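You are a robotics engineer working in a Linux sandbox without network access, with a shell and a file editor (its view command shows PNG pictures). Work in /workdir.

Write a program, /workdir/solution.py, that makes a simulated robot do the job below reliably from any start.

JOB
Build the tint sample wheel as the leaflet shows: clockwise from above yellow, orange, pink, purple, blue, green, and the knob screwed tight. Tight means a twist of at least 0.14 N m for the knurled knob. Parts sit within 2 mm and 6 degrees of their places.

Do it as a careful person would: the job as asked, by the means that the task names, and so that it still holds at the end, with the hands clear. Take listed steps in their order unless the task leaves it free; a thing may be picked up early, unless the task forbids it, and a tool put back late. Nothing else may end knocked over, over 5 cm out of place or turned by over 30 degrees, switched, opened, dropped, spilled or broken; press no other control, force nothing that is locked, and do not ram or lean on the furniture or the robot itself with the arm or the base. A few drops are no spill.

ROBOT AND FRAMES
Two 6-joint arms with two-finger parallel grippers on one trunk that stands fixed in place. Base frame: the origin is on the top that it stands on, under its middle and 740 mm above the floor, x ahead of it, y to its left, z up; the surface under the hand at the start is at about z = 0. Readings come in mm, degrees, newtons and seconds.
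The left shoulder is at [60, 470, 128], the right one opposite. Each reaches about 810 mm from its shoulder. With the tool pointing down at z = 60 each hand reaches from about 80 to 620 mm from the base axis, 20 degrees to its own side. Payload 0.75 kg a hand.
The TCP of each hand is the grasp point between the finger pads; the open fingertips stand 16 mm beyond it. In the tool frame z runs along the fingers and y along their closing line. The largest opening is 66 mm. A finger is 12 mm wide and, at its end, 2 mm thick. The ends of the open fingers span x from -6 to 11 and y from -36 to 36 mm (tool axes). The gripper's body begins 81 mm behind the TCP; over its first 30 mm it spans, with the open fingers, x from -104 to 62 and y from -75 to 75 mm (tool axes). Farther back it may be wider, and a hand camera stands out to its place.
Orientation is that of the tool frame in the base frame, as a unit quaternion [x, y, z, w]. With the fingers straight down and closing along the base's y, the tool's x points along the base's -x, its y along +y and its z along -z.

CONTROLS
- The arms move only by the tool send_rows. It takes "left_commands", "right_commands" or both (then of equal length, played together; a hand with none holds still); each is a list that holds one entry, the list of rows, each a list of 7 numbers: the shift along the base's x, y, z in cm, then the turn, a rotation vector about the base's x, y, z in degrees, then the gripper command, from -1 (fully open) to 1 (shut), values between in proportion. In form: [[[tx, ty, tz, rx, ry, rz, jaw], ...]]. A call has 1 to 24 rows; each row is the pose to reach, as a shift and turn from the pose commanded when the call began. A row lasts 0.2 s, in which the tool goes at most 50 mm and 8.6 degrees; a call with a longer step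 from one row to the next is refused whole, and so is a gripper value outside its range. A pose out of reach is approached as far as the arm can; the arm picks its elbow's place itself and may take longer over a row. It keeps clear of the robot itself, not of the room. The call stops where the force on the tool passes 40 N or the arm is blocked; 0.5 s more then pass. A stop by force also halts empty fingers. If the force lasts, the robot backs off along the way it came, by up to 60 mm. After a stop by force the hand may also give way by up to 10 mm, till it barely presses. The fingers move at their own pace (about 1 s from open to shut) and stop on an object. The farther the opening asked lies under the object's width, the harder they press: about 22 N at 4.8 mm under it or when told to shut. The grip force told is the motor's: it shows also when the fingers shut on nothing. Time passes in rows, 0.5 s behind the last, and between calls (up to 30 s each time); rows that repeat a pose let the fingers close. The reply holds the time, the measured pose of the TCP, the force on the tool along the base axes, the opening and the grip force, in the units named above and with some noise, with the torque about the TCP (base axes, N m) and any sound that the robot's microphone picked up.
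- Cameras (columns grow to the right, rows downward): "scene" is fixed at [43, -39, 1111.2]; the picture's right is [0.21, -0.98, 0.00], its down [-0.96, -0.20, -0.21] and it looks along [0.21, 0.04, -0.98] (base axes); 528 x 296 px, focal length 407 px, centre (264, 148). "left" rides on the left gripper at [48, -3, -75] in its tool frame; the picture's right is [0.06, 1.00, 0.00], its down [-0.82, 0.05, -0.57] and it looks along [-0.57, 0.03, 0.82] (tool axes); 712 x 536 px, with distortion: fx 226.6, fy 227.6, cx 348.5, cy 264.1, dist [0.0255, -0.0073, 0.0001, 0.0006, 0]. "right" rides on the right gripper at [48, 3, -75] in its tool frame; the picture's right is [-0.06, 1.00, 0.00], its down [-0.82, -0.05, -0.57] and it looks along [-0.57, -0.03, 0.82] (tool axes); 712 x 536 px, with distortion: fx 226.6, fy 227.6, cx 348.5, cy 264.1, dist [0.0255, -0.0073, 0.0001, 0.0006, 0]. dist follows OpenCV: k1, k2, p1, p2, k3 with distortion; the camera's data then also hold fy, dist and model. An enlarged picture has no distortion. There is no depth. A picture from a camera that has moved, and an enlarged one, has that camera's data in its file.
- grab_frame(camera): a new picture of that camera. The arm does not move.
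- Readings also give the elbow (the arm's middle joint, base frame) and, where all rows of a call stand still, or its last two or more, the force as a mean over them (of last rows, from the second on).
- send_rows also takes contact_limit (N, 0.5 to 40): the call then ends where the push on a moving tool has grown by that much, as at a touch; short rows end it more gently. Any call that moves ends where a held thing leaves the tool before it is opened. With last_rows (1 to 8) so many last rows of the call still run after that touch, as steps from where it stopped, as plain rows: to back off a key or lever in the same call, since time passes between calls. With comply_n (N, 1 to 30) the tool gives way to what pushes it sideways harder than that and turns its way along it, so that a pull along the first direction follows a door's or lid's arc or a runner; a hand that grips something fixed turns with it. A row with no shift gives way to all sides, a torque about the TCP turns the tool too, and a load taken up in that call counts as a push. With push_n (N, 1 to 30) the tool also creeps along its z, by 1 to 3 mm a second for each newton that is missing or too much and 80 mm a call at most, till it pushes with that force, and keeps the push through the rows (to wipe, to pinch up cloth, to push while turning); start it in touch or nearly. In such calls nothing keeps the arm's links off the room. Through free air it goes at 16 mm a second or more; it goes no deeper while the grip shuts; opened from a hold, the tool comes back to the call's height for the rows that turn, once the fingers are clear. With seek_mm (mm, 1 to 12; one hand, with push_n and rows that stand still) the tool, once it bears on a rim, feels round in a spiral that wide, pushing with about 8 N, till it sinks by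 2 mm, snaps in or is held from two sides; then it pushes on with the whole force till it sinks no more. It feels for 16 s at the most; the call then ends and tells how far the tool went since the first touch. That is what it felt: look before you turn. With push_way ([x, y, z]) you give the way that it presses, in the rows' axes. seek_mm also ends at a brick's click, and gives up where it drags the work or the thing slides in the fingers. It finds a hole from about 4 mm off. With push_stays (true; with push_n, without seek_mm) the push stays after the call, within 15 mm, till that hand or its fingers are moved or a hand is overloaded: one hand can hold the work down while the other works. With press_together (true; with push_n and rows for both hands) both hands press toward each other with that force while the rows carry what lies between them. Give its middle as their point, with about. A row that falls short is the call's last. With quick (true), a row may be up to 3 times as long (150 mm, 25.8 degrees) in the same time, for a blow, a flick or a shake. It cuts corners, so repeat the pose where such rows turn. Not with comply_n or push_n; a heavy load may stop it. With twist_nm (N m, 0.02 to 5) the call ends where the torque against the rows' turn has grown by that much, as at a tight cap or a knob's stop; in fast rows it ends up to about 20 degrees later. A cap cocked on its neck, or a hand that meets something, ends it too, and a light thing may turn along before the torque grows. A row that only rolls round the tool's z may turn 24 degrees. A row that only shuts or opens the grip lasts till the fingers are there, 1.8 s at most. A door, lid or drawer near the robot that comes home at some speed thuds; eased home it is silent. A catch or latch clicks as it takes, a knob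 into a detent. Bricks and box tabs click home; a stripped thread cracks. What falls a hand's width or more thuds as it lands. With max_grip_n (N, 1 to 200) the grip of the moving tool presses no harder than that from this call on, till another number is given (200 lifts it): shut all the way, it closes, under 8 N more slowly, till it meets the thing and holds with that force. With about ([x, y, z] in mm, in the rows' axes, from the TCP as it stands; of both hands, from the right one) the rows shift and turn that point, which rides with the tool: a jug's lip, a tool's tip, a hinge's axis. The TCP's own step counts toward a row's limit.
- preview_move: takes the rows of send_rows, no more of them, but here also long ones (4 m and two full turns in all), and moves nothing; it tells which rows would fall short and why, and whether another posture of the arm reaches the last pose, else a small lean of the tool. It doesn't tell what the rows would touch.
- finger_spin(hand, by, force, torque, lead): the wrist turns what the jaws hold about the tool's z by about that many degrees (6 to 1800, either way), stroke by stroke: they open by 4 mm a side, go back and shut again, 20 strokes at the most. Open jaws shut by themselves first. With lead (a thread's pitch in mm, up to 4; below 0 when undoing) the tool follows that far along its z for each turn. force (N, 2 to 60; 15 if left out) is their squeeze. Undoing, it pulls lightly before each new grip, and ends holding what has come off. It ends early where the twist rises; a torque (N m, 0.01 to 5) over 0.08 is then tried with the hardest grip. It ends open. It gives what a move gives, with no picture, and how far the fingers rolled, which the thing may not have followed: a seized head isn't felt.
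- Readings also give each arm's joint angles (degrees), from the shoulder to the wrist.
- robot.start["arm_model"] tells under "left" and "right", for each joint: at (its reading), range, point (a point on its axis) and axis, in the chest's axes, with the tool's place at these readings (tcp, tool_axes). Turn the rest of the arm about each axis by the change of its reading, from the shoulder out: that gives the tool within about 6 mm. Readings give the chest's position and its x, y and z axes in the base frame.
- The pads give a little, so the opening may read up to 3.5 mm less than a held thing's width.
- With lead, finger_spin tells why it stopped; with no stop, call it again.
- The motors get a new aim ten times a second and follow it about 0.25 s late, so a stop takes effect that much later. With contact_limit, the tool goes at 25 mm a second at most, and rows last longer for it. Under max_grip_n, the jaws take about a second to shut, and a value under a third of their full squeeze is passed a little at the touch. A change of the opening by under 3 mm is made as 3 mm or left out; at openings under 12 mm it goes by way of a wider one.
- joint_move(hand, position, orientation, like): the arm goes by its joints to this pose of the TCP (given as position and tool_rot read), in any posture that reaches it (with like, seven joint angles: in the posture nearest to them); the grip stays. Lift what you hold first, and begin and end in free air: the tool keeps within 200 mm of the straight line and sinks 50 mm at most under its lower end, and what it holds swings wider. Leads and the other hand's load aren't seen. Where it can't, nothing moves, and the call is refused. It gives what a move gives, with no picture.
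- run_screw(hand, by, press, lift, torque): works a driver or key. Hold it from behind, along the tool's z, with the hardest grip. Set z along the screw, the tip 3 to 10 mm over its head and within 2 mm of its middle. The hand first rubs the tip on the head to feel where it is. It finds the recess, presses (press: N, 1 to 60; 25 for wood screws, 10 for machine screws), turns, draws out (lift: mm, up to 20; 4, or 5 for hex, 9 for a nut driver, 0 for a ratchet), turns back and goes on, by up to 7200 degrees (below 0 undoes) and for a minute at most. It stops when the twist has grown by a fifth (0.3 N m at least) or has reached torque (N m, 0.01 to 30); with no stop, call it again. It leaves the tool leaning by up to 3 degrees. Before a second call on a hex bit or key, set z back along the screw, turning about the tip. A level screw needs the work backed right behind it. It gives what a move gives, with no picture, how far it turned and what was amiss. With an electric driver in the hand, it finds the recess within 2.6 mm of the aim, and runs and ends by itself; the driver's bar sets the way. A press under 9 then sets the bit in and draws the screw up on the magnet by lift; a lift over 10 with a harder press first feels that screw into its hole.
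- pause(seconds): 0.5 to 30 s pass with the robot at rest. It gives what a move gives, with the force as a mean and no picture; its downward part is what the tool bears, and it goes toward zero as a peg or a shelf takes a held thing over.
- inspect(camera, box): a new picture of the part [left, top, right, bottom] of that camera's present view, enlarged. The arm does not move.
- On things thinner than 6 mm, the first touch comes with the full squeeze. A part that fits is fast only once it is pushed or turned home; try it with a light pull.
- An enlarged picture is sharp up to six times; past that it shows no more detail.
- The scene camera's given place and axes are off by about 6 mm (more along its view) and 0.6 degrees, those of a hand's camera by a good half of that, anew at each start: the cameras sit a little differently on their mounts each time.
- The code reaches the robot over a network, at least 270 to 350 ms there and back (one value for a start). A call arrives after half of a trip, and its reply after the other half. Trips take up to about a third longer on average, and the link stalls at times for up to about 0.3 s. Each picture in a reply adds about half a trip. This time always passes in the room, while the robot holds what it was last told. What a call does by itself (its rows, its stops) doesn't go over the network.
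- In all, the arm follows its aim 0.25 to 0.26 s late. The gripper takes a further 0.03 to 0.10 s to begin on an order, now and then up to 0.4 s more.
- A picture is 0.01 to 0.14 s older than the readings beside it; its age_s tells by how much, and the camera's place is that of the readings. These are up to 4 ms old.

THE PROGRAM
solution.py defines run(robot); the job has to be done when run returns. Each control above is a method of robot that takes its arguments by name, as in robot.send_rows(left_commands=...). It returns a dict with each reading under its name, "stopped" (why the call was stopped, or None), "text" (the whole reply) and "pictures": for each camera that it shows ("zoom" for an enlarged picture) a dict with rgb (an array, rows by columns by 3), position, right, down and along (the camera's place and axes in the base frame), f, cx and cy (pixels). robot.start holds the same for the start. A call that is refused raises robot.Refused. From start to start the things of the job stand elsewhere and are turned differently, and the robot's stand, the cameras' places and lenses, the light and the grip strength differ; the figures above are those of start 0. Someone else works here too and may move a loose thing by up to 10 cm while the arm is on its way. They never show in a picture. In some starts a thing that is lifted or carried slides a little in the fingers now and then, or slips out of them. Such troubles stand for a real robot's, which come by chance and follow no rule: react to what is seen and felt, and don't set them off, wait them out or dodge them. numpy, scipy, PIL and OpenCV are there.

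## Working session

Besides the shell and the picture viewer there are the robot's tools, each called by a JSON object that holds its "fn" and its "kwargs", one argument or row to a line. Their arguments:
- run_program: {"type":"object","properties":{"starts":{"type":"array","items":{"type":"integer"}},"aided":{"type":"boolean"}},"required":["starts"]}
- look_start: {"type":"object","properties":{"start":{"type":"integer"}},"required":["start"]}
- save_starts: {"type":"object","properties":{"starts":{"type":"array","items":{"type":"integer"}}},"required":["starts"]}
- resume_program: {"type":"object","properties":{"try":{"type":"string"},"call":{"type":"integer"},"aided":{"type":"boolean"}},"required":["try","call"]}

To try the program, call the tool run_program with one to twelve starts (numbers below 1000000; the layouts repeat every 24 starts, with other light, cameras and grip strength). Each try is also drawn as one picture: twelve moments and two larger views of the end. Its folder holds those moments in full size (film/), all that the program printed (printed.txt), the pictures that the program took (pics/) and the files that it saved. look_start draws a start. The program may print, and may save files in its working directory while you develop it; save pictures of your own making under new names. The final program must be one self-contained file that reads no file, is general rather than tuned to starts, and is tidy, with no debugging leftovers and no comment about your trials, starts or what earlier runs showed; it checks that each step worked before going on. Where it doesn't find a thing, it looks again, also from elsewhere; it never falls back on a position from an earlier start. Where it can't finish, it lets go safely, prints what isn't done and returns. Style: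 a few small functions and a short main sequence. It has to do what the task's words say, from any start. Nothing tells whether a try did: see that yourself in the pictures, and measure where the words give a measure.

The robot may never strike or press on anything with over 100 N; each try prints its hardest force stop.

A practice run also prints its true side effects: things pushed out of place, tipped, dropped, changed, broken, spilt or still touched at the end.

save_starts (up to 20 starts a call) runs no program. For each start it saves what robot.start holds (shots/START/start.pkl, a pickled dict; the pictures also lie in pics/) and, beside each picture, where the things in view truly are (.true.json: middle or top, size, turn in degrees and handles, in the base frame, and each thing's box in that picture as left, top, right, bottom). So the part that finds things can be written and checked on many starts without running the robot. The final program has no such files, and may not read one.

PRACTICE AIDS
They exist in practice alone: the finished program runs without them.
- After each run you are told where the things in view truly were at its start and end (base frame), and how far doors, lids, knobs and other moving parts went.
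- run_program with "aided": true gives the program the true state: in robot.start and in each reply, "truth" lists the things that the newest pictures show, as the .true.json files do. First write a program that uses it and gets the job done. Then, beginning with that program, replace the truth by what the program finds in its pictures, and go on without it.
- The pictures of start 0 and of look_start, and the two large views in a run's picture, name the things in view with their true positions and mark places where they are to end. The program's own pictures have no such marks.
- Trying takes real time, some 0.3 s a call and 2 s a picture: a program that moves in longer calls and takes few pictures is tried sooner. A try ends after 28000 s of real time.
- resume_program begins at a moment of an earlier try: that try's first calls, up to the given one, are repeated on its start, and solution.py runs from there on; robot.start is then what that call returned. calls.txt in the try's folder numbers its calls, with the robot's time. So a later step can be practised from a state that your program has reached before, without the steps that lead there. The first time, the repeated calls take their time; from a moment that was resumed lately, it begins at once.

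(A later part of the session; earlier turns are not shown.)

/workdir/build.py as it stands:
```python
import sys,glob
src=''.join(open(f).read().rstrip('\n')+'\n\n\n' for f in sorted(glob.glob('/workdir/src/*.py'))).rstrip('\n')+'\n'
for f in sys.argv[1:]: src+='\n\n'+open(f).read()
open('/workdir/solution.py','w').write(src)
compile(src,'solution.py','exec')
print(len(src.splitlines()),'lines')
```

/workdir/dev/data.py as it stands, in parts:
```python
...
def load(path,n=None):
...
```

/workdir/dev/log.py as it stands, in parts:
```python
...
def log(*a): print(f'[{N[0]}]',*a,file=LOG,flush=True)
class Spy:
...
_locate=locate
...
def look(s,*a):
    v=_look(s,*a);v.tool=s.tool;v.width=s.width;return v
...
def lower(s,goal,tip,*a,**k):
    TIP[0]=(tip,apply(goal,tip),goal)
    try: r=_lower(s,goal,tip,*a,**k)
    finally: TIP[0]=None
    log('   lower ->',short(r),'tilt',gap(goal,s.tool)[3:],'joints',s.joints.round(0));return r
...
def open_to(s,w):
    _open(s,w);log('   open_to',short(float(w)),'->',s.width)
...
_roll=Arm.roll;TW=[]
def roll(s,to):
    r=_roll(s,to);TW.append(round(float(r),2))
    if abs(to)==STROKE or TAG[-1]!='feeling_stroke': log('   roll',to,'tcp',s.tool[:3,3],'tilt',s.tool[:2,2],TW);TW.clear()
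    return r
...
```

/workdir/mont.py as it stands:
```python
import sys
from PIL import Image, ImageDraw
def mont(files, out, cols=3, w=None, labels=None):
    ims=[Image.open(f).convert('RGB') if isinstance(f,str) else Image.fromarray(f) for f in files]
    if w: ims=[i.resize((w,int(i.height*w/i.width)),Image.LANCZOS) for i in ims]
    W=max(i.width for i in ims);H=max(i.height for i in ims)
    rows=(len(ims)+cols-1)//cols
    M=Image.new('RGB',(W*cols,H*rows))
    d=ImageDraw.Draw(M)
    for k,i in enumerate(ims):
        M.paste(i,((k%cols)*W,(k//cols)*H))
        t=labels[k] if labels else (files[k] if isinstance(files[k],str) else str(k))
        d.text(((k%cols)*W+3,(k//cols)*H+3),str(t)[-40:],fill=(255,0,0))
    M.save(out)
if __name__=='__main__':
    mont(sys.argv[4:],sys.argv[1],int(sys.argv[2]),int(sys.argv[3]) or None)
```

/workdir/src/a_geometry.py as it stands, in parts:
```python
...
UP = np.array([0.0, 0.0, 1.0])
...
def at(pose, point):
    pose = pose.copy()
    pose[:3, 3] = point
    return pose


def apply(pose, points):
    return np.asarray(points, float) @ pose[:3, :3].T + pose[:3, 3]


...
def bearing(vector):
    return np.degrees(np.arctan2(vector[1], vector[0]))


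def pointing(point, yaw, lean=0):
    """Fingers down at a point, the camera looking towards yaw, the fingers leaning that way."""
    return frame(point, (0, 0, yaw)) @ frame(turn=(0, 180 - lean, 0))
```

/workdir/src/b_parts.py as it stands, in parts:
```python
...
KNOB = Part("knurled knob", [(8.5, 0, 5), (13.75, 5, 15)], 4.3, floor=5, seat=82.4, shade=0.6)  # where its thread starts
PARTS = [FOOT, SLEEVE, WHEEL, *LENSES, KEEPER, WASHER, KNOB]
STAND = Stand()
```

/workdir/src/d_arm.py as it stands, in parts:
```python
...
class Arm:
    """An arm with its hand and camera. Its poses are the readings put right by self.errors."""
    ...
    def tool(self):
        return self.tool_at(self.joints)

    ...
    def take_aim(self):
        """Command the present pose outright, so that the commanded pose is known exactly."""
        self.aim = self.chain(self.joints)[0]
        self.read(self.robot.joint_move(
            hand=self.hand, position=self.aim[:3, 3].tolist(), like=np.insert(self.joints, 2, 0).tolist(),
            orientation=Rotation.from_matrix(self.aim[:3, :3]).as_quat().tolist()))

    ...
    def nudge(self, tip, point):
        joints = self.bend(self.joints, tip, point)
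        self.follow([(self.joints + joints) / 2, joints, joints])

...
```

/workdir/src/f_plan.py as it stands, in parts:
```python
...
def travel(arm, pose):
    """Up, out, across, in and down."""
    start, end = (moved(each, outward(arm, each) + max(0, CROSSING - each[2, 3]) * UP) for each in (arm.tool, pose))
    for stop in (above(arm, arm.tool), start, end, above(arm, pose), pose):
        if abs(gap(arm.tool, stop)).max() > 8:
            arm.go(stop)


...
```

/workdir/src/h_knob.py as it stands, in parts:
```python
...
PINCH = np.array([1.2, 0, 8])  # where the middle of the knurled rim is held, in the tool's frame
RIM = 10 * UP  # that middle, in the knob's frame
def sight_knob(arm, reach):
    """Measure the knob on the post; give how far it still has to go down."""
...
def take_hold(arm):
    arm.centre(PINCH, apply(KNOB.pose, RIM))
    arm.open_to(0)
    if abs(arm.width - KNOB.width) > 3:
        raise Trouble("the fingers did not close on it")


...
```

View /workdir/runs/023_start6/film.png

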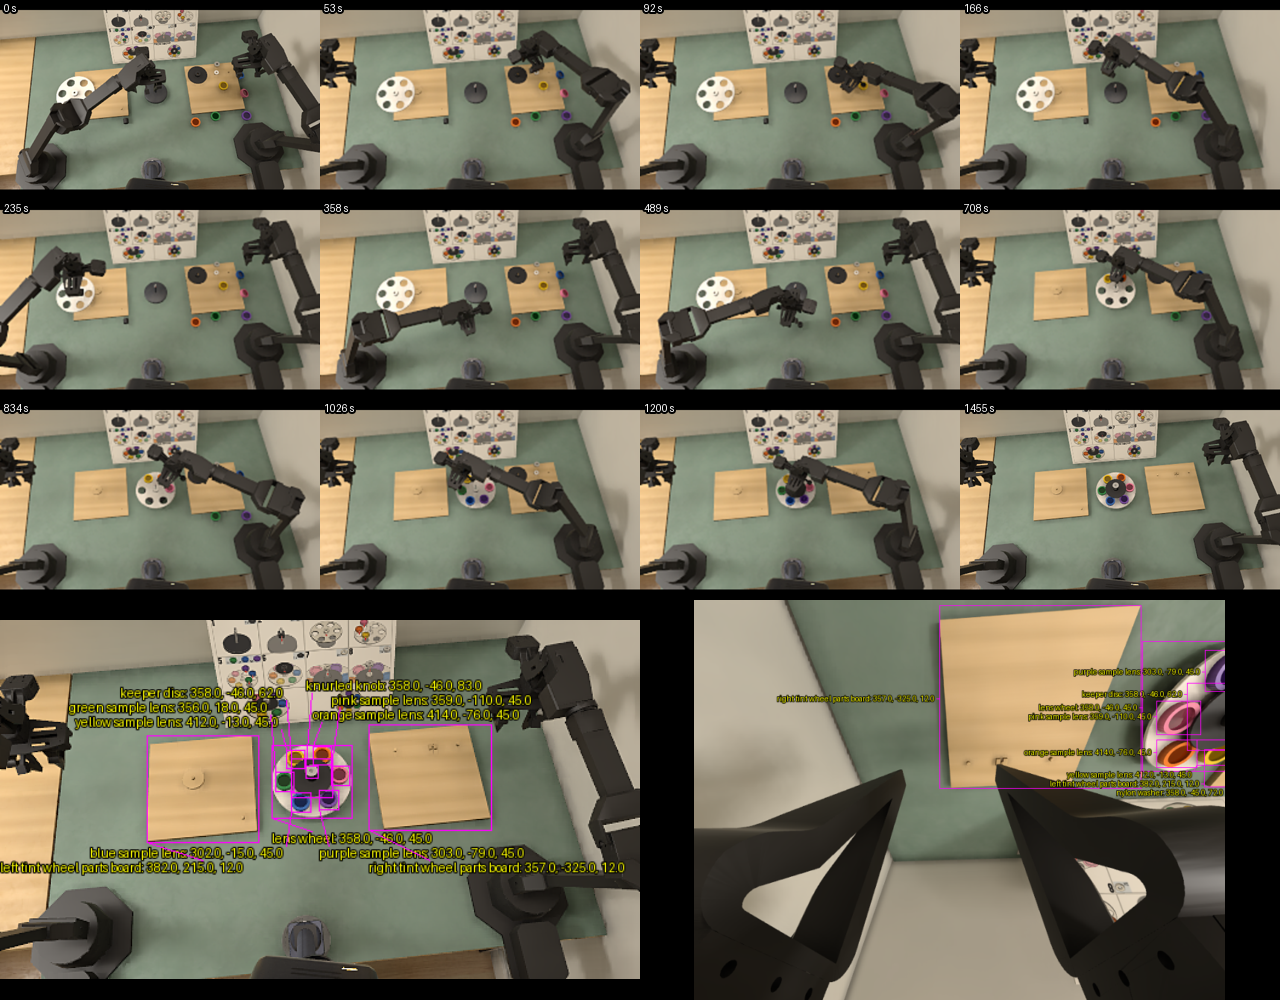

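```bash
cd /workdir; sed -n '125,200p' runs/023_start6/log.txt | grep -v '^\[[0-9]*\]        \[' | cut -c1-200; cd runs/023_start6; ls v1[2-9]* v2[0-6]*; python3 ../../mont.py /tmp/m.png 3 480 v126_find.jpg v131_pick.jpg v146_find.jpg v166_find.jpg v181_measure_load.jpg v196_find.jpg
```

```text
[221] > release left spacer sleeve
[222]    open_to 33.80 -> 33.5
[223] > is_seated left spacer sleeve
[223] < is_seated False
[223] > find left spacer sleeve
[226]    locate spacer sleeve sup 0.94 n 97 <[173.59 -45.44  10.18] z[ 0.87 -0.49  0.01]> 
[226] > pick left spacer sleeve view
[226] > plan_grasp left spacer sleeve view 41.80
[226] < plan_grasp <[174.9  -46.19  19.73] z[ 0.62 -0.35 -0.7 ]>
[227]    open_to 41.80 -> 41.3
[231]    locate spacer sleeve sup 0.91 n 89 <[173.19 -44.71  10.72] z[ 0.87 -0.5   0.01]> d [-0.39  0.74  0.54 -0.12 -0.22 -0.24]
[237]    lower -> 0.12 tilt [-0.24  0.37  0.84] joints [ 91.  31.  98. -61.  45. 105.]
[238]    open_to 0.00 -> 22.6
[239] > measure_load left spacer sleeve
[240]    locate spacer sleeve sup 0.90 n 70 <[192.09 -55.52 122.56] z[-0.89  0.46  0.  ]> d [-0.94  1.25  2.34 -0.07 -0.14  2.32]
[240] > set_down left spacer sleeve
[252]    lower -> 0.52 tilt [0.2  0.02 0.92] joints [ 86.  42.  70. -30.  70. -83.]
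[252] > release left spacer sleeve
[253]    open_to 33.80 -> 33.5
[254] > is_seated left spacer sleeve
[254] < is_seated False
[254] > find left spacer sleeve
[258]    locate spacer sleeve sup 0.90 n 84 <[194.86 -57.33  20.91] z[ 0.    0.01 -1.  ]> 
[258] > pick left spacer sleeve view
[258] > plan_grasp left spacer sleeve view 41.80
[258] < plan_grasp <[194.33 -55.81  23.68] z[ 0.14 -0.31 -0.94]>
[259]    open_to 41.80 -> 41.7
[263]    locate spacer sleeve sup 0.93 n 88 <[195.12 -57.3   21.13] z[-0.01  0.01 -1.  ]> d [0.26 0.02 0.22 0.26 0.47 0.  ]
[269]    lower -> -0.09 tilt [ 0.49  0.08 -0.08] joints [76. 31. 87. -4. 42. 12.]
[270]    open_to 0.00 -> 22.6
[271] > insert left spacer sleeve
[272] > measure_load left spacer sleeve
[273]    locate spacer sleeve sup 0.95 n 73 <[355.48 -51.97 119.35] z[0.01 0.   1.  ]> d [-0.3   1.21  2.76  0.57  0.43 -0.01]
[274]    locate STAND sup 0.93 n 159 <[356.69 -50.63   0.01] z[-0.    0.01  1.  ]> d [-0.34  0.15  0.12 -0.23 -0.1  -0.  ]
[281]    lower -> 0.29 tilt [-0.03  0.29 -0.16] joints [59. 36. 62.  3. 61. -5.]
[281] < insert <[355.66 -48.62  37.71] z[ 0.16 -0.31 -0.94]>
[282] > release left spacer sleeve
[283]    open_to 33.80 -> 33.9
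[284] > is_seated left spacer sleeve
[288]    locate STAND sup 0.86 n 263 <[357.21 -51.01  -0.19] z[-0.01  0.    1.  ]> d [ 0.52 -0.38 -0.2   0.33 -0.1   0.  ]
[289]    locate spacer sleeve sup 0.92 n 73 <[356.91 -50.82  14.35] z[-0.01  0.    1.  ]> d [-0.23  0.18  0.55 -0.08 -0.33 -0.  ]
[289] < is_seated True
[289] < fit True
[289] > fit left lens wheel
[289] > is_seated left lens wheel
[289] < is_seated False
[289] > find left lens wheel
[292]    locate lens wheel sup 0.97 n 680 <[381.12 325.77  11.48] z[-0.    0.08  1.  ]> 
[292] > pick left lens wheel view
[292] > plan_grasp left lens wheel view 47.80
[292] < plan_grasp <[379.66 327.82  36.17] z[ 0.34 -0.12 -0.93]>
v126_find.jpg
v131_pick.jpg
v143_find_stand.jpg
v146_find.jpg
v150_find.jpg
v154_find.jpg
v166_find.jpg
v172_pick.jpg
v181_measure_load.jpg
v196_find.jpg
v201_pick.jpg
v210_measure_load.jpg
v226_find.jpg
v231_pick.jpg
v240_measure_load.jpg
v258_find.jpg
v263_pick.jpg
```

View /tmp/m.png

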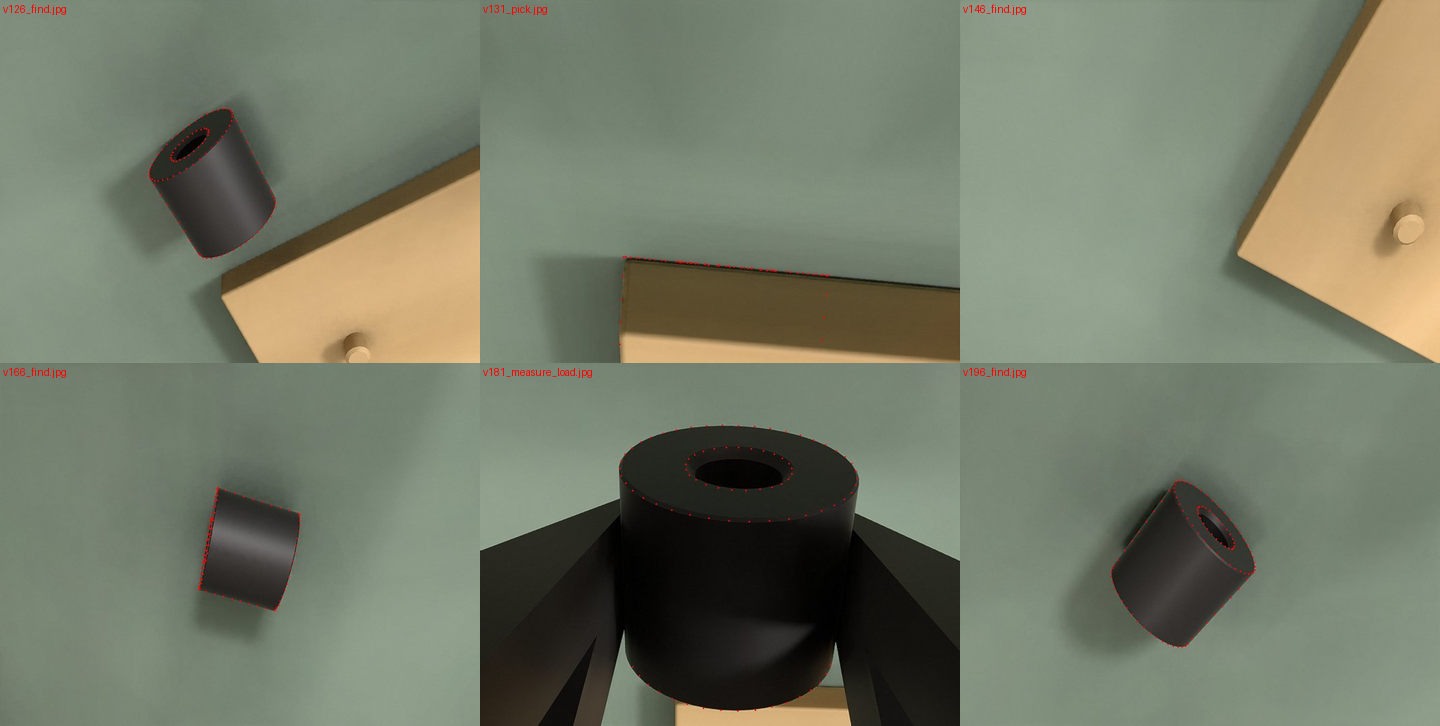

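```bash
cd /workdir; cat dev/k3.py; ls runs/023_start5/state* runs/023_start1/state*; sed -n '570,580p' runs/023_start5/calls.txt | cut -c1-200; for s in 0 1 2 4 5 6; do echo == $s;  sed -n '/> screw_down/,$p' runs/023_start$s/log.txt | grep -E 'centre|locate knu' | cut -c1-150 | sed 's/locate knurled knob//; s/z\[.*//' | paste - - ; done
```

```text
def run(robot):
    try: _k(Spy(robot))
    except Exception: log(traceback.format_exc());print(traceback.format_exc()[-600:])
def _k(robot):
    s0=pickle.load(open('/workdir/shots/0/start.pkl','rb'))
    class R: pass
    r=R();r.start=s0
    arm=Arm(r,'right');arm.robot=robot;arm.read(robot.start);arm.jaw=1-38/33
    arm.errors=np.array([0,0.66,-0.2,0.67,-0.72,-4.64,-3.92,-1.02,6.43,-0.26,0.32,-0.61,-0.13,0.6,-0.12])
    arm.aim=arm.chain(arm.joints+[0.03,-1.21,-0.48,-0.04,0.12,-0.51])[0]
    def see():
        v=arm.look(apply(arm.tool,[0,0,12]),22)
        k=TRUTH.get('knurled knob');log('  truth',k and (k['centre'],k['yaw'],k['tilt']),[(n,t['centre'],t['yaw']) for n,t in TRUTH.items() if 'foot' in n or 'lens wheel' in n])
        pose,sup,_=locate(v,KNOB,[frame(apply(arm.tool,[0,0,12])*[1,1,0]+z*UP) for z in range(73,92,3)],5)
        if pose is not None: log('  in tool',apply(inv(arm.tool),apply(pose,[0,0,10])))
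        return pose if sup>0.7 else None
    pose=see()
    tip=np.array([2.5,0,8.]);point=apply(pose,[0,0,10])
    for i in range(5):
        aim=arm.bend(arm.joints,tip,point);arm.follow([aim,aim]);e=apply(arm.tool,tip)-point;log('  aim',e)
        if norm(e[:2])<0.7 and abs(e[2])<1: break
    arm.open_to(0);see()
    def step(d,n=2):
        rep=arm.send([np.r_[0,0,0,d*min(1,(k+1)/n)*arm.aim[:3,2]] for k in range(n+3)])
        c=arm.solve(arm.aim,arm.joints)-arm.joints
        log(f'  step {d} q {arm.joints[5]:.1f} lead {c[5]:.2f} Mz',rep['right_moment'][2],'w',arm.width,'G',rep['right_grasp_force'],rep['stopped'])
        return c[5]
    step(40,10);see()
    hits=0
    for i in range(60):
        c=step(2)
        if i%3==2 or c>1.3: see()
        hits+=c>1.3
        if hits>12: break
    step(-2);see()
    arm.open_to(40);see()
    arm.go(moved(arm.tool,40*UP),pace=20);see()
runs/023_start1/state_050_spacer.pkl
runs/023_start1/state_099_lens.pkl
runs/023_start1/state_130_yellow.pkl
runs/023_start1/state_166_orange.pkl
runs/023_start1/state_200_pink.pkl
runs/023_start1/state_234_purple.pkl
runs/023_start1/state_265_blue.pkl
runs/023_start1/state_298_green.pkl
runs/023_start1/state_336_yellow.pkl
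runs/023_start1/state_339_orange.pkl
runs/023_start1/state_341_pink.pkl
runs/023_start1/state_343_purple.pkl
runs/023_start1/state_346_blue.pkl
runs/023_start1/state_348_green.pkl
runs/023_start1/state_350_keeper.pkl
runs/023_start1/state_396_nylon.pkl
runs/023_start1/state_427_knurled.pkl
runs/023_start1/state_462_knurled.pkl
runs/023_start5/state_052_spacer.pkl
runs/023_start5/state_129_lens.pkl
runs/023_start5/state_161_yellow.pkl
runs/023_start5/state_193_orange.pkl
runs/023_start5/state_224_pink.pkl
runs/023_start5/state_256_purple.pkl
runs/023_start5/state_295_blue.pkl
runs/023_start5/state_330_green.pkl
runs/023_start5/state_369_yellow.pkl
runs/023_start5/state_372_orange.pkl
runs/023_start5/state_441_pink.pkl
runs/023_start5/state_444_purple.pkl
runs/023_start5/state_448_blue.pkl
runs/023_start5/state_450_green.pkl
runs/023_start5/state_454_yellow.pkl
runs/023_start5/state_457_orange.pkl
runs/023_start5/state_460_pink.pkl
runs/023_start5/state_463_purple.pkl
runs/023_start5/state_465_blue.pkl
runs/023_start5/state_467_green.pkl
runs/023_start5/state_469_keeper.pkl
runs/023_start5/state_501_nylon.pkl
runs/023_start5/state_536_knurled.pkl
runs/023_start5/state_574_knurled.pkl
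570 1046.6 s send_rows
571 1048.2 s send_rows
572 1050.9 s send_rows
573 1051.2 s inspect
574 1052.9 s inspect
575 1055.7 s send_rows
576 1057.2 s send_rows
577 1058.3 s joint_move
578 1058.7 s inspect
579 1060.5 s send_rows
580 1062.0 s send_rows
== 0
[474]     sup 0.93 n 84 <[360.17 -43.36  82.1 ] 	[481]     sup 0.96 n 88 <[360.02 -43.47  81.82] 
[483]    centre [ 0.49 -0.14  0.35]	[491]     sup 0.93 n 85 <[359.55 -43.47  80.76] 
[493]    centre [-0.17  0.31  0.52]	[501]     sup 0.96 n 88 <[360.13 -43.44  79.65] 
[506]    centre [0.14 0.07 0.22]	[514]     sup 0.98 n 89 <[361.19 -45.62  78.75] 
[520]    centre [-0.22  0.45  0.3 ]	[528]     sup 1.00 n 91 <[362.04 -48.31  77.3 ] 
[531]    centre [-0.35  0.29  0.67]	[539]     sup 0.99 n 90 <[362.09 -48.54  76.61] 
[551]    centre [-0.25 -0.22 -0.71]	[612]     sup 0.98 n 89 <[362.03 -49.47  75.56] 
[621]    centre [ 0.22  0.15 -0.47]	[682]     sup 0.99 n 91 <[362.11 -53.31  74.57] 
[697]    centre [ 0.05 -0.24  0.85]	[717]     sup 1.00 n 92 <[362.04 -53.36  74.44] 
== 1
[466]     sup 0.90 n 80 <[309.1  -42.43  82.19] 	[476]     sup 0.95 n 87 <[308.53 -42.44  81.82] 
[478]    centre [-0.52 -0.17  0.44]	[486]     sup 0.97 n 89 <[309.3  -44.18  81.09] 
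[487]    centre [-0.12 -0.21  0.23]	[495]     sup 0.97 n 89 <[309.91 -45.78  80.23] 
[497]    centre [ 0.45 -0.2  -0.45]	[505]     sup 0.99 n 91 <[310.71 -48.21  79.11] 
[508]    centre [-0.07 -0.29  0.11]	[516]     sup 0.96 n 88 <[310.58 -51.27  77.75] 
[520]    centre [ 0.42  0.07 -0.19]	[528]     sup 0.96 n 87 <[310.84 -51.08  76.49] 
[538]    centre [-0.51  0.09  0.15]	[599]     sup 0.99 n 91 <[310.48 -51.5   75.65] 
[609]    centre [-0.2   0.34  0.09]	[670]     sup 0.98 n 90 <[310.22 -52.89  74.52] 
[679]    centre [0.58 0.4  0.09]	[695]     sup 0.98 n 90 <[310.24 -53.8   74.57] 
== 2
[505]     sup 0.92 n 82 <[322.43 -43.9   82.79] 	[515]     sup 0.96 n 87 <[322.8  -42.26  82.42] 
[520]    centre [-0.44 -0.06  0.51]	[528]     sup 0.95 n 84 <[322.78 -42.14  81.18] 
[536]    centre [ 0.47 -0.04 -0.19]	[544]     sup 0.93 n 86 <[322.78 -41.94  79.99] 
[545]    centre [0.09 0.35 1.12]	[553]     sup 0.92 n 85 <[321.72 -40.3   78.9 ] 
[554]    centre [ 0.25  0.56 -0.15]	[562]     sup 0.95 n 87 <[321.93 -40.23  77.89] 
[567]    centre [-0.3  -0.13 -0.21]	[575]     sup 0.97 n 88 <[321.86 -40.34  76.74] 
[585]    centre [-0.05  0.32  0.49]	[646]     sup 0.99 n 91 <[322.18 -39.15  75.94] 
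[662]    centre [-0.41 -1.01 -0.16]	[723]     sup 0.93 n 86 <[321.21 -39.56  74.88] 
[739]    centre [-1.07 -0.63 -0.01]	[750]     sup 0.95 n 87 <[320.34 -38.93  74.57] 
== 4
[461]     sup 0.93 n 86 <[306.08 -43.48  81.82] 	[471]     sup 0.99 n 91 <[305.43 -43.6   82.14] 
[477]    centre [-0.21  0.58 -0.51]	[485]     sup 0.95 n 87 <[305.51 -44.46  80.87] 
[491]    centre [0.01 0.29 0.86]	[499]     sup 0.91 n 84 <[305.41 -44.57  79.65] 
[502]    centre [ 0.53 -0.17 -0.23]	[510]     sup 0.93 n 86 <[305.21 -45.77  78.8 ] 
[518]    centre [-1.14 -1.21 -0.6 ]	[526]     sup 0.92 n 85 <[304.29 -48.89  77.48] 
[526]    centre [ 0.07  0.32 -1.  ]	[534]     sup 0.97 n 89 <[304.32 -49.13  76.46] 
[536]    centre [-0.09  0.22  0.81]	[544]     sup 0.98 n 90 <[304.35 -48.86  75.17] 
[557]    centre [ 0.15 -0.09  0.62]	[614]     sup 0.99 n 91 <[304.3  -48.6   74.49] 
== 5
[578]     sup 0.92 n 83 <[365.69 -49.23  81.78] 	[587]     sup 0.93 n 85 <[365.35 -49.05  81.98] 
[595]    centre [0.98 1.49 1.22]	[603]     sup 0.96 n 88 <[365.85 -49.78  81.17] 
[605]    centre [ 0.01 -0.43 -0.62]	[613]     sup 0.97 n 89 <[365.12 -54.22  79.83] 
[617]    centre [ 0.06  0.26 -0.79]	[625]     sup 0.96 n 88 <[365.48 -54.86  78.79] 
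[626]    centre [-0.11 -0.14  0.42]	[634]     sup 0.99 n 91 <[365.37 -56.04  77.64] 
[636]    centre [-0.22 -0.14  0.21]	[644]     sup 0.98 n 90 <[365.51 -57.84  76.56] 
[645]    centre [ 0.3   0.09 -0.55]	[653]     sup 0.99 n 91 <[366.25 -60.73  75.48] 
[667]    centre [-0.06  0.41  1.04]	[728]     sup 0.99 n 91 <[365.57 -61.88  74.59] 
[743]    centre [ 0.21 -0.2  -0.49]	[754]     sup 0.99 n 91 <[364.91 -61.8   74.59] 
== 6
[665]     sup 0.92 n 85 <[356.72 -51.23  82.11] 	[673]     sup 0.99 n 91 <[356.76 -51.21  81.71] 
[677]    centre [-0.4   0.08  0.14]	[685]     sup 0.97 n 89 <[356.67 -50.98  80.67] 
[692]    centre [-0.06 -0.3  -1.24]	[700]     sup 0.98 n 90 <[356.04 -51.45  79.44] 
[706]    centre [0.38 0.13 0.5 ]	[714]     sup 0.93 n 86 <[355.81 -51.5   78.29] 
[722]    centre [-0.37 -0.47  1.29]	[730]     sup 0.99 n 91 <[355.99 -51.58  77.24] 
[732]    centre [ 0.35 -0.05  0.6 ]	[740]     sup 0.99 n 91 <[355.93 -51.64  76.22] 
[744]    centre [-0.2  -0.38  0.22]	[752]     sup 0.99 n 91 <[355.83 -51.87  75.1 ] 
[761]    centre [-0.01  0.52  0.19]	[820]     sup 0.99 n 91 <[355.63 -51.44  74.1 ] 
```

```bash
cd /workdir; ls shots; cat > dev/resume.py <<'EOF'
def restore(robot,start,state):
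    s0=pickle.load(open(f'/workdir/shots/{start}/start.pkl','rb'))
    st=pickle.load(open(state,'rb'))
    class R: pass
    r=R();r.start=s0
    arms=[]
    for h in('left','right'):
        a=Arm(r,h);vars(a).update(st['arms'][h]);a.robot=robot;a.held=None;arms.append(a)
    by={p.name:p for p in PARTS}
    for n,p in st['poses'].items(): by[n].pose=p
    STAND.pose,STAND.home=st['stand'][:2];STAND.places={by[n]:v for n,v in st['stand'][2].items()}
    return arms
def truth():
    log('  TRUTH',[(n.split()[-1],np.round(t['centre'],1).tolist(),t.get('yaw')) for n,t in TRUTH.items() if any(w in n for w in('foot','lens wheel','knob','stand'))])
def run(robot):
    try: _k(Spy(robot))
    except Exception: log(traceback.format_exc());print(traceback.format_exc()[-600:])
EOF
cat > dev/k4.py <<'EOF'
def _k(robot):
    left,arm=restore(robot,5,'/workdir/runs/023_start5/state_574_knurled.pkl')
    knob=KNOB
    STAND.places.pop(knob, None)
    upright = pointing((0, 0, 0), bearing(STAND.pose[:3, 3] - arm.shoulder))
    travel(arm, at(upright, apply(STAND.pose, 145 * UP)))
    arm.open_to(52)
    arm.take_aim()
    sight_knob(arm, 16);truth()
    PINCH[0]=0
    arm.lower(at(upright, apply(knob.pose, RIM) - apply(upright, PINCH)), PINCH, 14)
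    def sweep_(way,see):
        for a in way*np.arange(-120,161,40):
            _roll(arm,a)
            s=f'   a {a} tcp {arm.tool[:3,3]} F {np.array(LAST[0]["right_force"])} M {LAST[0]["right_moment"]} w {arm.width}'
            if see:
                v=arm.look(apply(arm.tool,[0,0,10]),22)
                pose,sup,_=_locate(v,KNOB,[at(knob.pose,knob.pose[:3,3]+z*UP) for z in (-1,0)],5)
                if pose is not None: s+=f' knob {pose[:3,3]} in tool {apply(inv(arm.tool),apply(pose,RIM))} {sup:.2f}'
            log(s)
    arm.roll(160)
    for k in range(4):
        arm.open_to(52)
        if k==0: sweep_(-1,True)
        else: arm.roll(-160)
        sight_knob(arm,7);truth()
        take_hold(arm)
        arm.nudge(PINCH, apply(arm.tool, PINCH) - 1.5 * UP)
        if k<2: sweep_(1,True)
        else: arm.roll(160)
    arm.open_to(52);sight_knob(arm,7);truth()
EOF
python3 build.py dev/log.py dev/resume.py dev/k4.py
```

```text
0
1
10
11
2
3
4
5
6
7
8
9
1240 lines
```

{"fn": "resume_program", "kwargs": {
  "try": "023_start5",
  "call": 574,
  "aided": true
}}

```text
start 5: the program ran to its end; ended at 1200 s after 105 calls; force stops 0; side effects: none; picture: runs/024_start5/film.png
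truly, at the start (base frame, mm): spacer sleeve middle [222.0, 186.0, 12.0], turned 89.0 degrees; lens wheel middle [400.0, 237.0, 27.0], turned -90.0 degrees; yellow sample lens middle [339.0, -325.0, 21.0], turned -90.0 degrees; orange sample lens middle [244.0, -188.0, 15.0], turned 176.0 degrees; pink sample lens middle [454.0, -467.0, 14.0], turned -111.0 degrees; purple sample lens middle [188.0, -425.0, 9.0], turned -26.0 degrees; blue sample lens middle [333.0, -207.0, 21.0], turned 52.0 degrees; green sample lens middle [206.0, -300.0, 9.0], turned -169.0 degrees; keeper disc middle [429.0, -257.0, 20.0], turned -90.0 degrees; nylon washer middle [429.0, -350.0, 22.0], turned -90.0 degrees; knurled knob middle [402.0, -395.0, 20.0], turned 48.0 degrees; right tint wheel parts board middle [359.0, -325.0, 12.0], turned -90.0 degrees; left tint wheel parts board middle [383.0, 219.0, 12.0], turned -90.0 degrees; wheel foot middle [359.0, -45.0, 45.0], turned -90.0 degrees; red tape gun middle [273.0, 829.0, 29.0], turned 10.0 degrees
truly, at the end (base frame, mm): lens wheel middle [360.0, -51.0, 45.0], turned -119.0 degrees; yellow sample lens middle [415.0, -82.0, 45.0], turned -126.0 degrees; orange sample lens middle [361.0, -115.0, 45.0], turned 73.0 degrees; pink sample lens middle [305.0, -84.0, 45.0], turned -159.0 degrees; purple sample lens middle [303.0, -21.0, 45.0], turned 19.0 degrees; blue sample lens middle [358.0, 13.0, 45.0], turned 61.0 degrees; green sample lens middle [414.0, -18.0, 45.0], turned -135.0 degrees; keeper disc middle [360.0, -51.0, 62.0], turned -109.0 degrees; nylon washer middle [360.0, -51.0, 72.0], turned -123.0 degrees; knurled knob middle [360.0, -51.0, 86.0], turned -85.0 degrees; wheel foot middle [360.0, -51.0,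 45.0], turned -97.0 degrees; tint wheel leaflet middle [635.0, -31.0, 133.0], turned -90.0 degrees; left tint wheel parts board middle [381.0, 221.0, 12.0], turned -89.0 degrees; right tint wheel parts board middle [358.0, -325.0, 12.0], turned -90.0 degrees
```

```bash
cd /workdir; grep -vE '\] +\[|> |< ' runs/024_start5/log.txt | cut -c1-240
```

```text
[3] joint_move
[4]   TRUTH [('wheel', [359.0, -45.0, 45.0], -112.0), ('knob', [359.0, -45.0, 90.0], 111.0), ('foot', [359.0, -45.0, 45.0], -90.0)]
[13]    a 120 tcp [364.43 -52.14  94.63] F [1.5 2.  0.1] M [-0.07, 0.0, -0.08] w 51.5 knob [365.77 -49.11  82.23] in tool [2.14 2.5  2.31] 0.93
[15]    a 80 tcp [364.73 -51.24  96.33] F [0.7 0.8 0.4] M [-0.09, 0.02, -0.09] w 51.5 knob [365.62 -49.23  82.01] in tool [-0.04  2.25  4.28] 0.98
[17]    a 40 tcp [364.93 -50.94  97.34] F [3.2 4.4 1.9] M [-0.08, 0.06, -0.07] w 51.5 knob [365.76 -48.75  82.08] in tool [-1.48  1.93  5.22] 0.92
[19]    a 0 tcp [364.82 -51.64  95.94] F [3.2 5.  0.3] M [-0.03, 0.08, -0.08] w 51.5 knob [365.91 -48.72  81.83] in tool [-3.11  0.73  4.03] 0.89
[21]    a -40 tcp [364.22 -51.14  95.33] F [1.9 3.6 0.4] M [-0.03, 0.0, -0.1] w 51.5 knob [365.7  -48.64  81.79] in tool [-2.38 -1.73  3.49] 0.89
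[23]    a -80 tcp [364.62 -51.34  95.15] F [ 0.5  0.  -0.4] M [0.07, -0.02, -0.07] w 51.5 knob [365.71 -48.87  81.98] in tool [-1.01 -2.53  3.11] 0.93
[25]    a -120 tcp [364.63 -51.55  95.94] F [1.4 2.1 0.8] M [-0.1, -0.01, -0.04] w 51.5 knob [365.66 -49.05  82.03] in tool [ 0.74 -2.62  3.85] 0.98
[27]    a -160 tcp [364.33 -51.94  95.93] F [0.9 0.7 0.7] M [0.01, 0.06, -0.07] w 51.5 knob [365.13 -49.17  81.97] in tool [ 2.4  -1.84  3.89] 0.92
[28]   TRUTH [('wheel', [359.0, -45.0, 45.0], -112.0), ('knob', [359.0, -45.0, 90.0], 111.0), ('foot', [359.0, -45.0, 45.0], -90.0)]
[31]    centre [ 0.12 -0.46  0.55]
[35]    a -120 tcp [364.83 -48.52 100.3 ] F [0.3 0.2 3.7] M [0.01, 0.05, 0.1] w 26.2 knob [365.56 -49.02  81.77] in tool [0.56 0.31 8.54] 0.93
[37]    a -80 tcp [365.33 -47.72 100.2 ] F [1.3 1.2 1. ] M [-0.15, 0.13, 0.14] w 26.2 knob [365.64 -49.09  81.62] in tool [0.97 0.82 8.6 ] 0.90
[39]    a -40 tcp [365.72 -47.62 100.11] F [2.5 2.5 1.2] M [-0.06, 0.32, 0.13] w 26.2 knob [365.43 -49.42  81.72] in tool [1.61 0.68 8.39] 0.95
[41]    a 0 tcp [366.62 -48.23  99.71] F [-0.3 -1.7  0. ] M [0.23, 0.17, 0.09] w 26.2 knob [365.69 -49.53  81.36] in tool [1.59 0.16 8.35] 0.95
[43]    a 40 tcp [367.43 -49.24  99.61] F [4.9 5.3 5.5] M [-0.01, 0.12, 0.09] w 26.2 knob [366.16 -49.93  81.14] in tool [ 1.51 -0.18  8.46] 0.95
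[45]    a 80 tcp [367.43 -49.94  99.51] F [3.8 4.1 3.3] M [0.07, 0.04, 0.14] w 26.2 knob [366.03 -50.1   81.25] in tool [ 1.34 -0.69  8.24] 0.98
[47]    a 120 tcp [366.94 -50.85  99.39] F [-1.2 -2.2 -0.8] M [-0.04, 0.06, 0.12] w 26.5 knob [365.93 -50.28  81.27] in tool [ 1.11 -0.77  8.09] 0.92
[49]    a 160 tcp [365.94 -50.85  99.27] F [ 0.3 -0.3  2.1] M [0.13, 0.18, 0.14] w 26.5 knob [365.88 -50.4   81.01] in tool [ 0.51 -0.36  8.25] 0.90
[53]   TRUTH [('wheel', [359.0, -46.0, 45.0], -113.0), ('knob', [359.0, -46.0, 89.0], 152.0), ('foot', [359.0, -46.0, 45.0], -91.0)]
[53]    centre [ 0.6  -0.25 -0.25]
[57]    a -120 tcp [366.13 -49.54  99.39] F [1.9 2.8 4.7] M [-0.1, 0.16, 0.12] w 26.5 knob [365.77 -50.11  80.75] in tool [-0.54  0.49  8.65] 0.94
[59]    a -80 tcp [366.23 -49.44  99.3 ] F [1.  0.4 1.4] M [-0.19, 0.04, 0.12] w 26.2 knob [365.68 -49.91  80.79] in tool [-0.3   0.76  8.5 ] 0.94
[61]    a -40 tcp [366.12 -49.65  98.78] F [3.8 3.8 2.9] M [-0.22, 0.32, 0.13] w 26.2 knob [365.72 -49.99  80.47] in tool [0.14 0.54 8.31] 0.96
[63]    a 0 tcp [366.32 -49.55  98.58] F [-0.9 -0.3  0. ] M [0.07, 0.1, 0.1] w 26.5 knob [366.03 -49.64  80.23] in tool [0.24 0.32 8.35] 0.92
[65]    a 40 tcp [366.42 -49.74  98.39] F [4.5 5.3 3.7] M [-0.03, 0.07, 0.13] w 26.5 knob [365.86 -50.    80.1 ] in tool [0.67 0.01 8.28] 0.96
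[67]    a 80 tcp [366.43 -49.84  98.29] F [-0.5 -1.7  1.1] M [-0.1, 0.05, 0.11] w 26.2 knob [366.12 -50.14  79.86] in tool [ 0.29 -0.4   8.43] 0.96
[69]    a 120 tcp [366.03 -49.84  97.99] F [ 1.6 -0.4  0.1] M [-0.16, 0.12, 0.16] w 26.2 knob [365.88 -50.26  80.09] in tool [-0.26 -0.45  7.9 ] 0.96
[71]    a 160 tcp [365.93 -49.74  97.79] F [-1.3 -2.4  0.7] M [-0.02, 0.15, 0.13] w 26.2 knob [365.88 -50.21  79.93] in tool [-0.48 -0.07  7.86] 0.96
[75]   TRUTH [('wheel', [359.0, -46.0, 45.0], -113.0), ('knob', [359.0, -46.0, 88.0], -165.0), ('foot', [359.0, -46.0, 45.0], -91.0)]
[83]    centre [ 0.82 -0.27 -1.15]
[91]   TRUTH [('wheel', [359.0, -47.0, 45.0], -114.0), ('knob', [359.0, -47.0, 87.0], -124.0), ('foot', [359.0, -47.0, 45.0], -92.0)]
[99]    centre [-1.02 -1.14 -0.76]
[105]   TRUTH [('wheel', [360.0, -51.0, 45.0], -119.0), ('knob', [360.0, -51.0, 86.0], -85.0), ('foot', [360.0, -51.0, 45.0], -97.0)]
```

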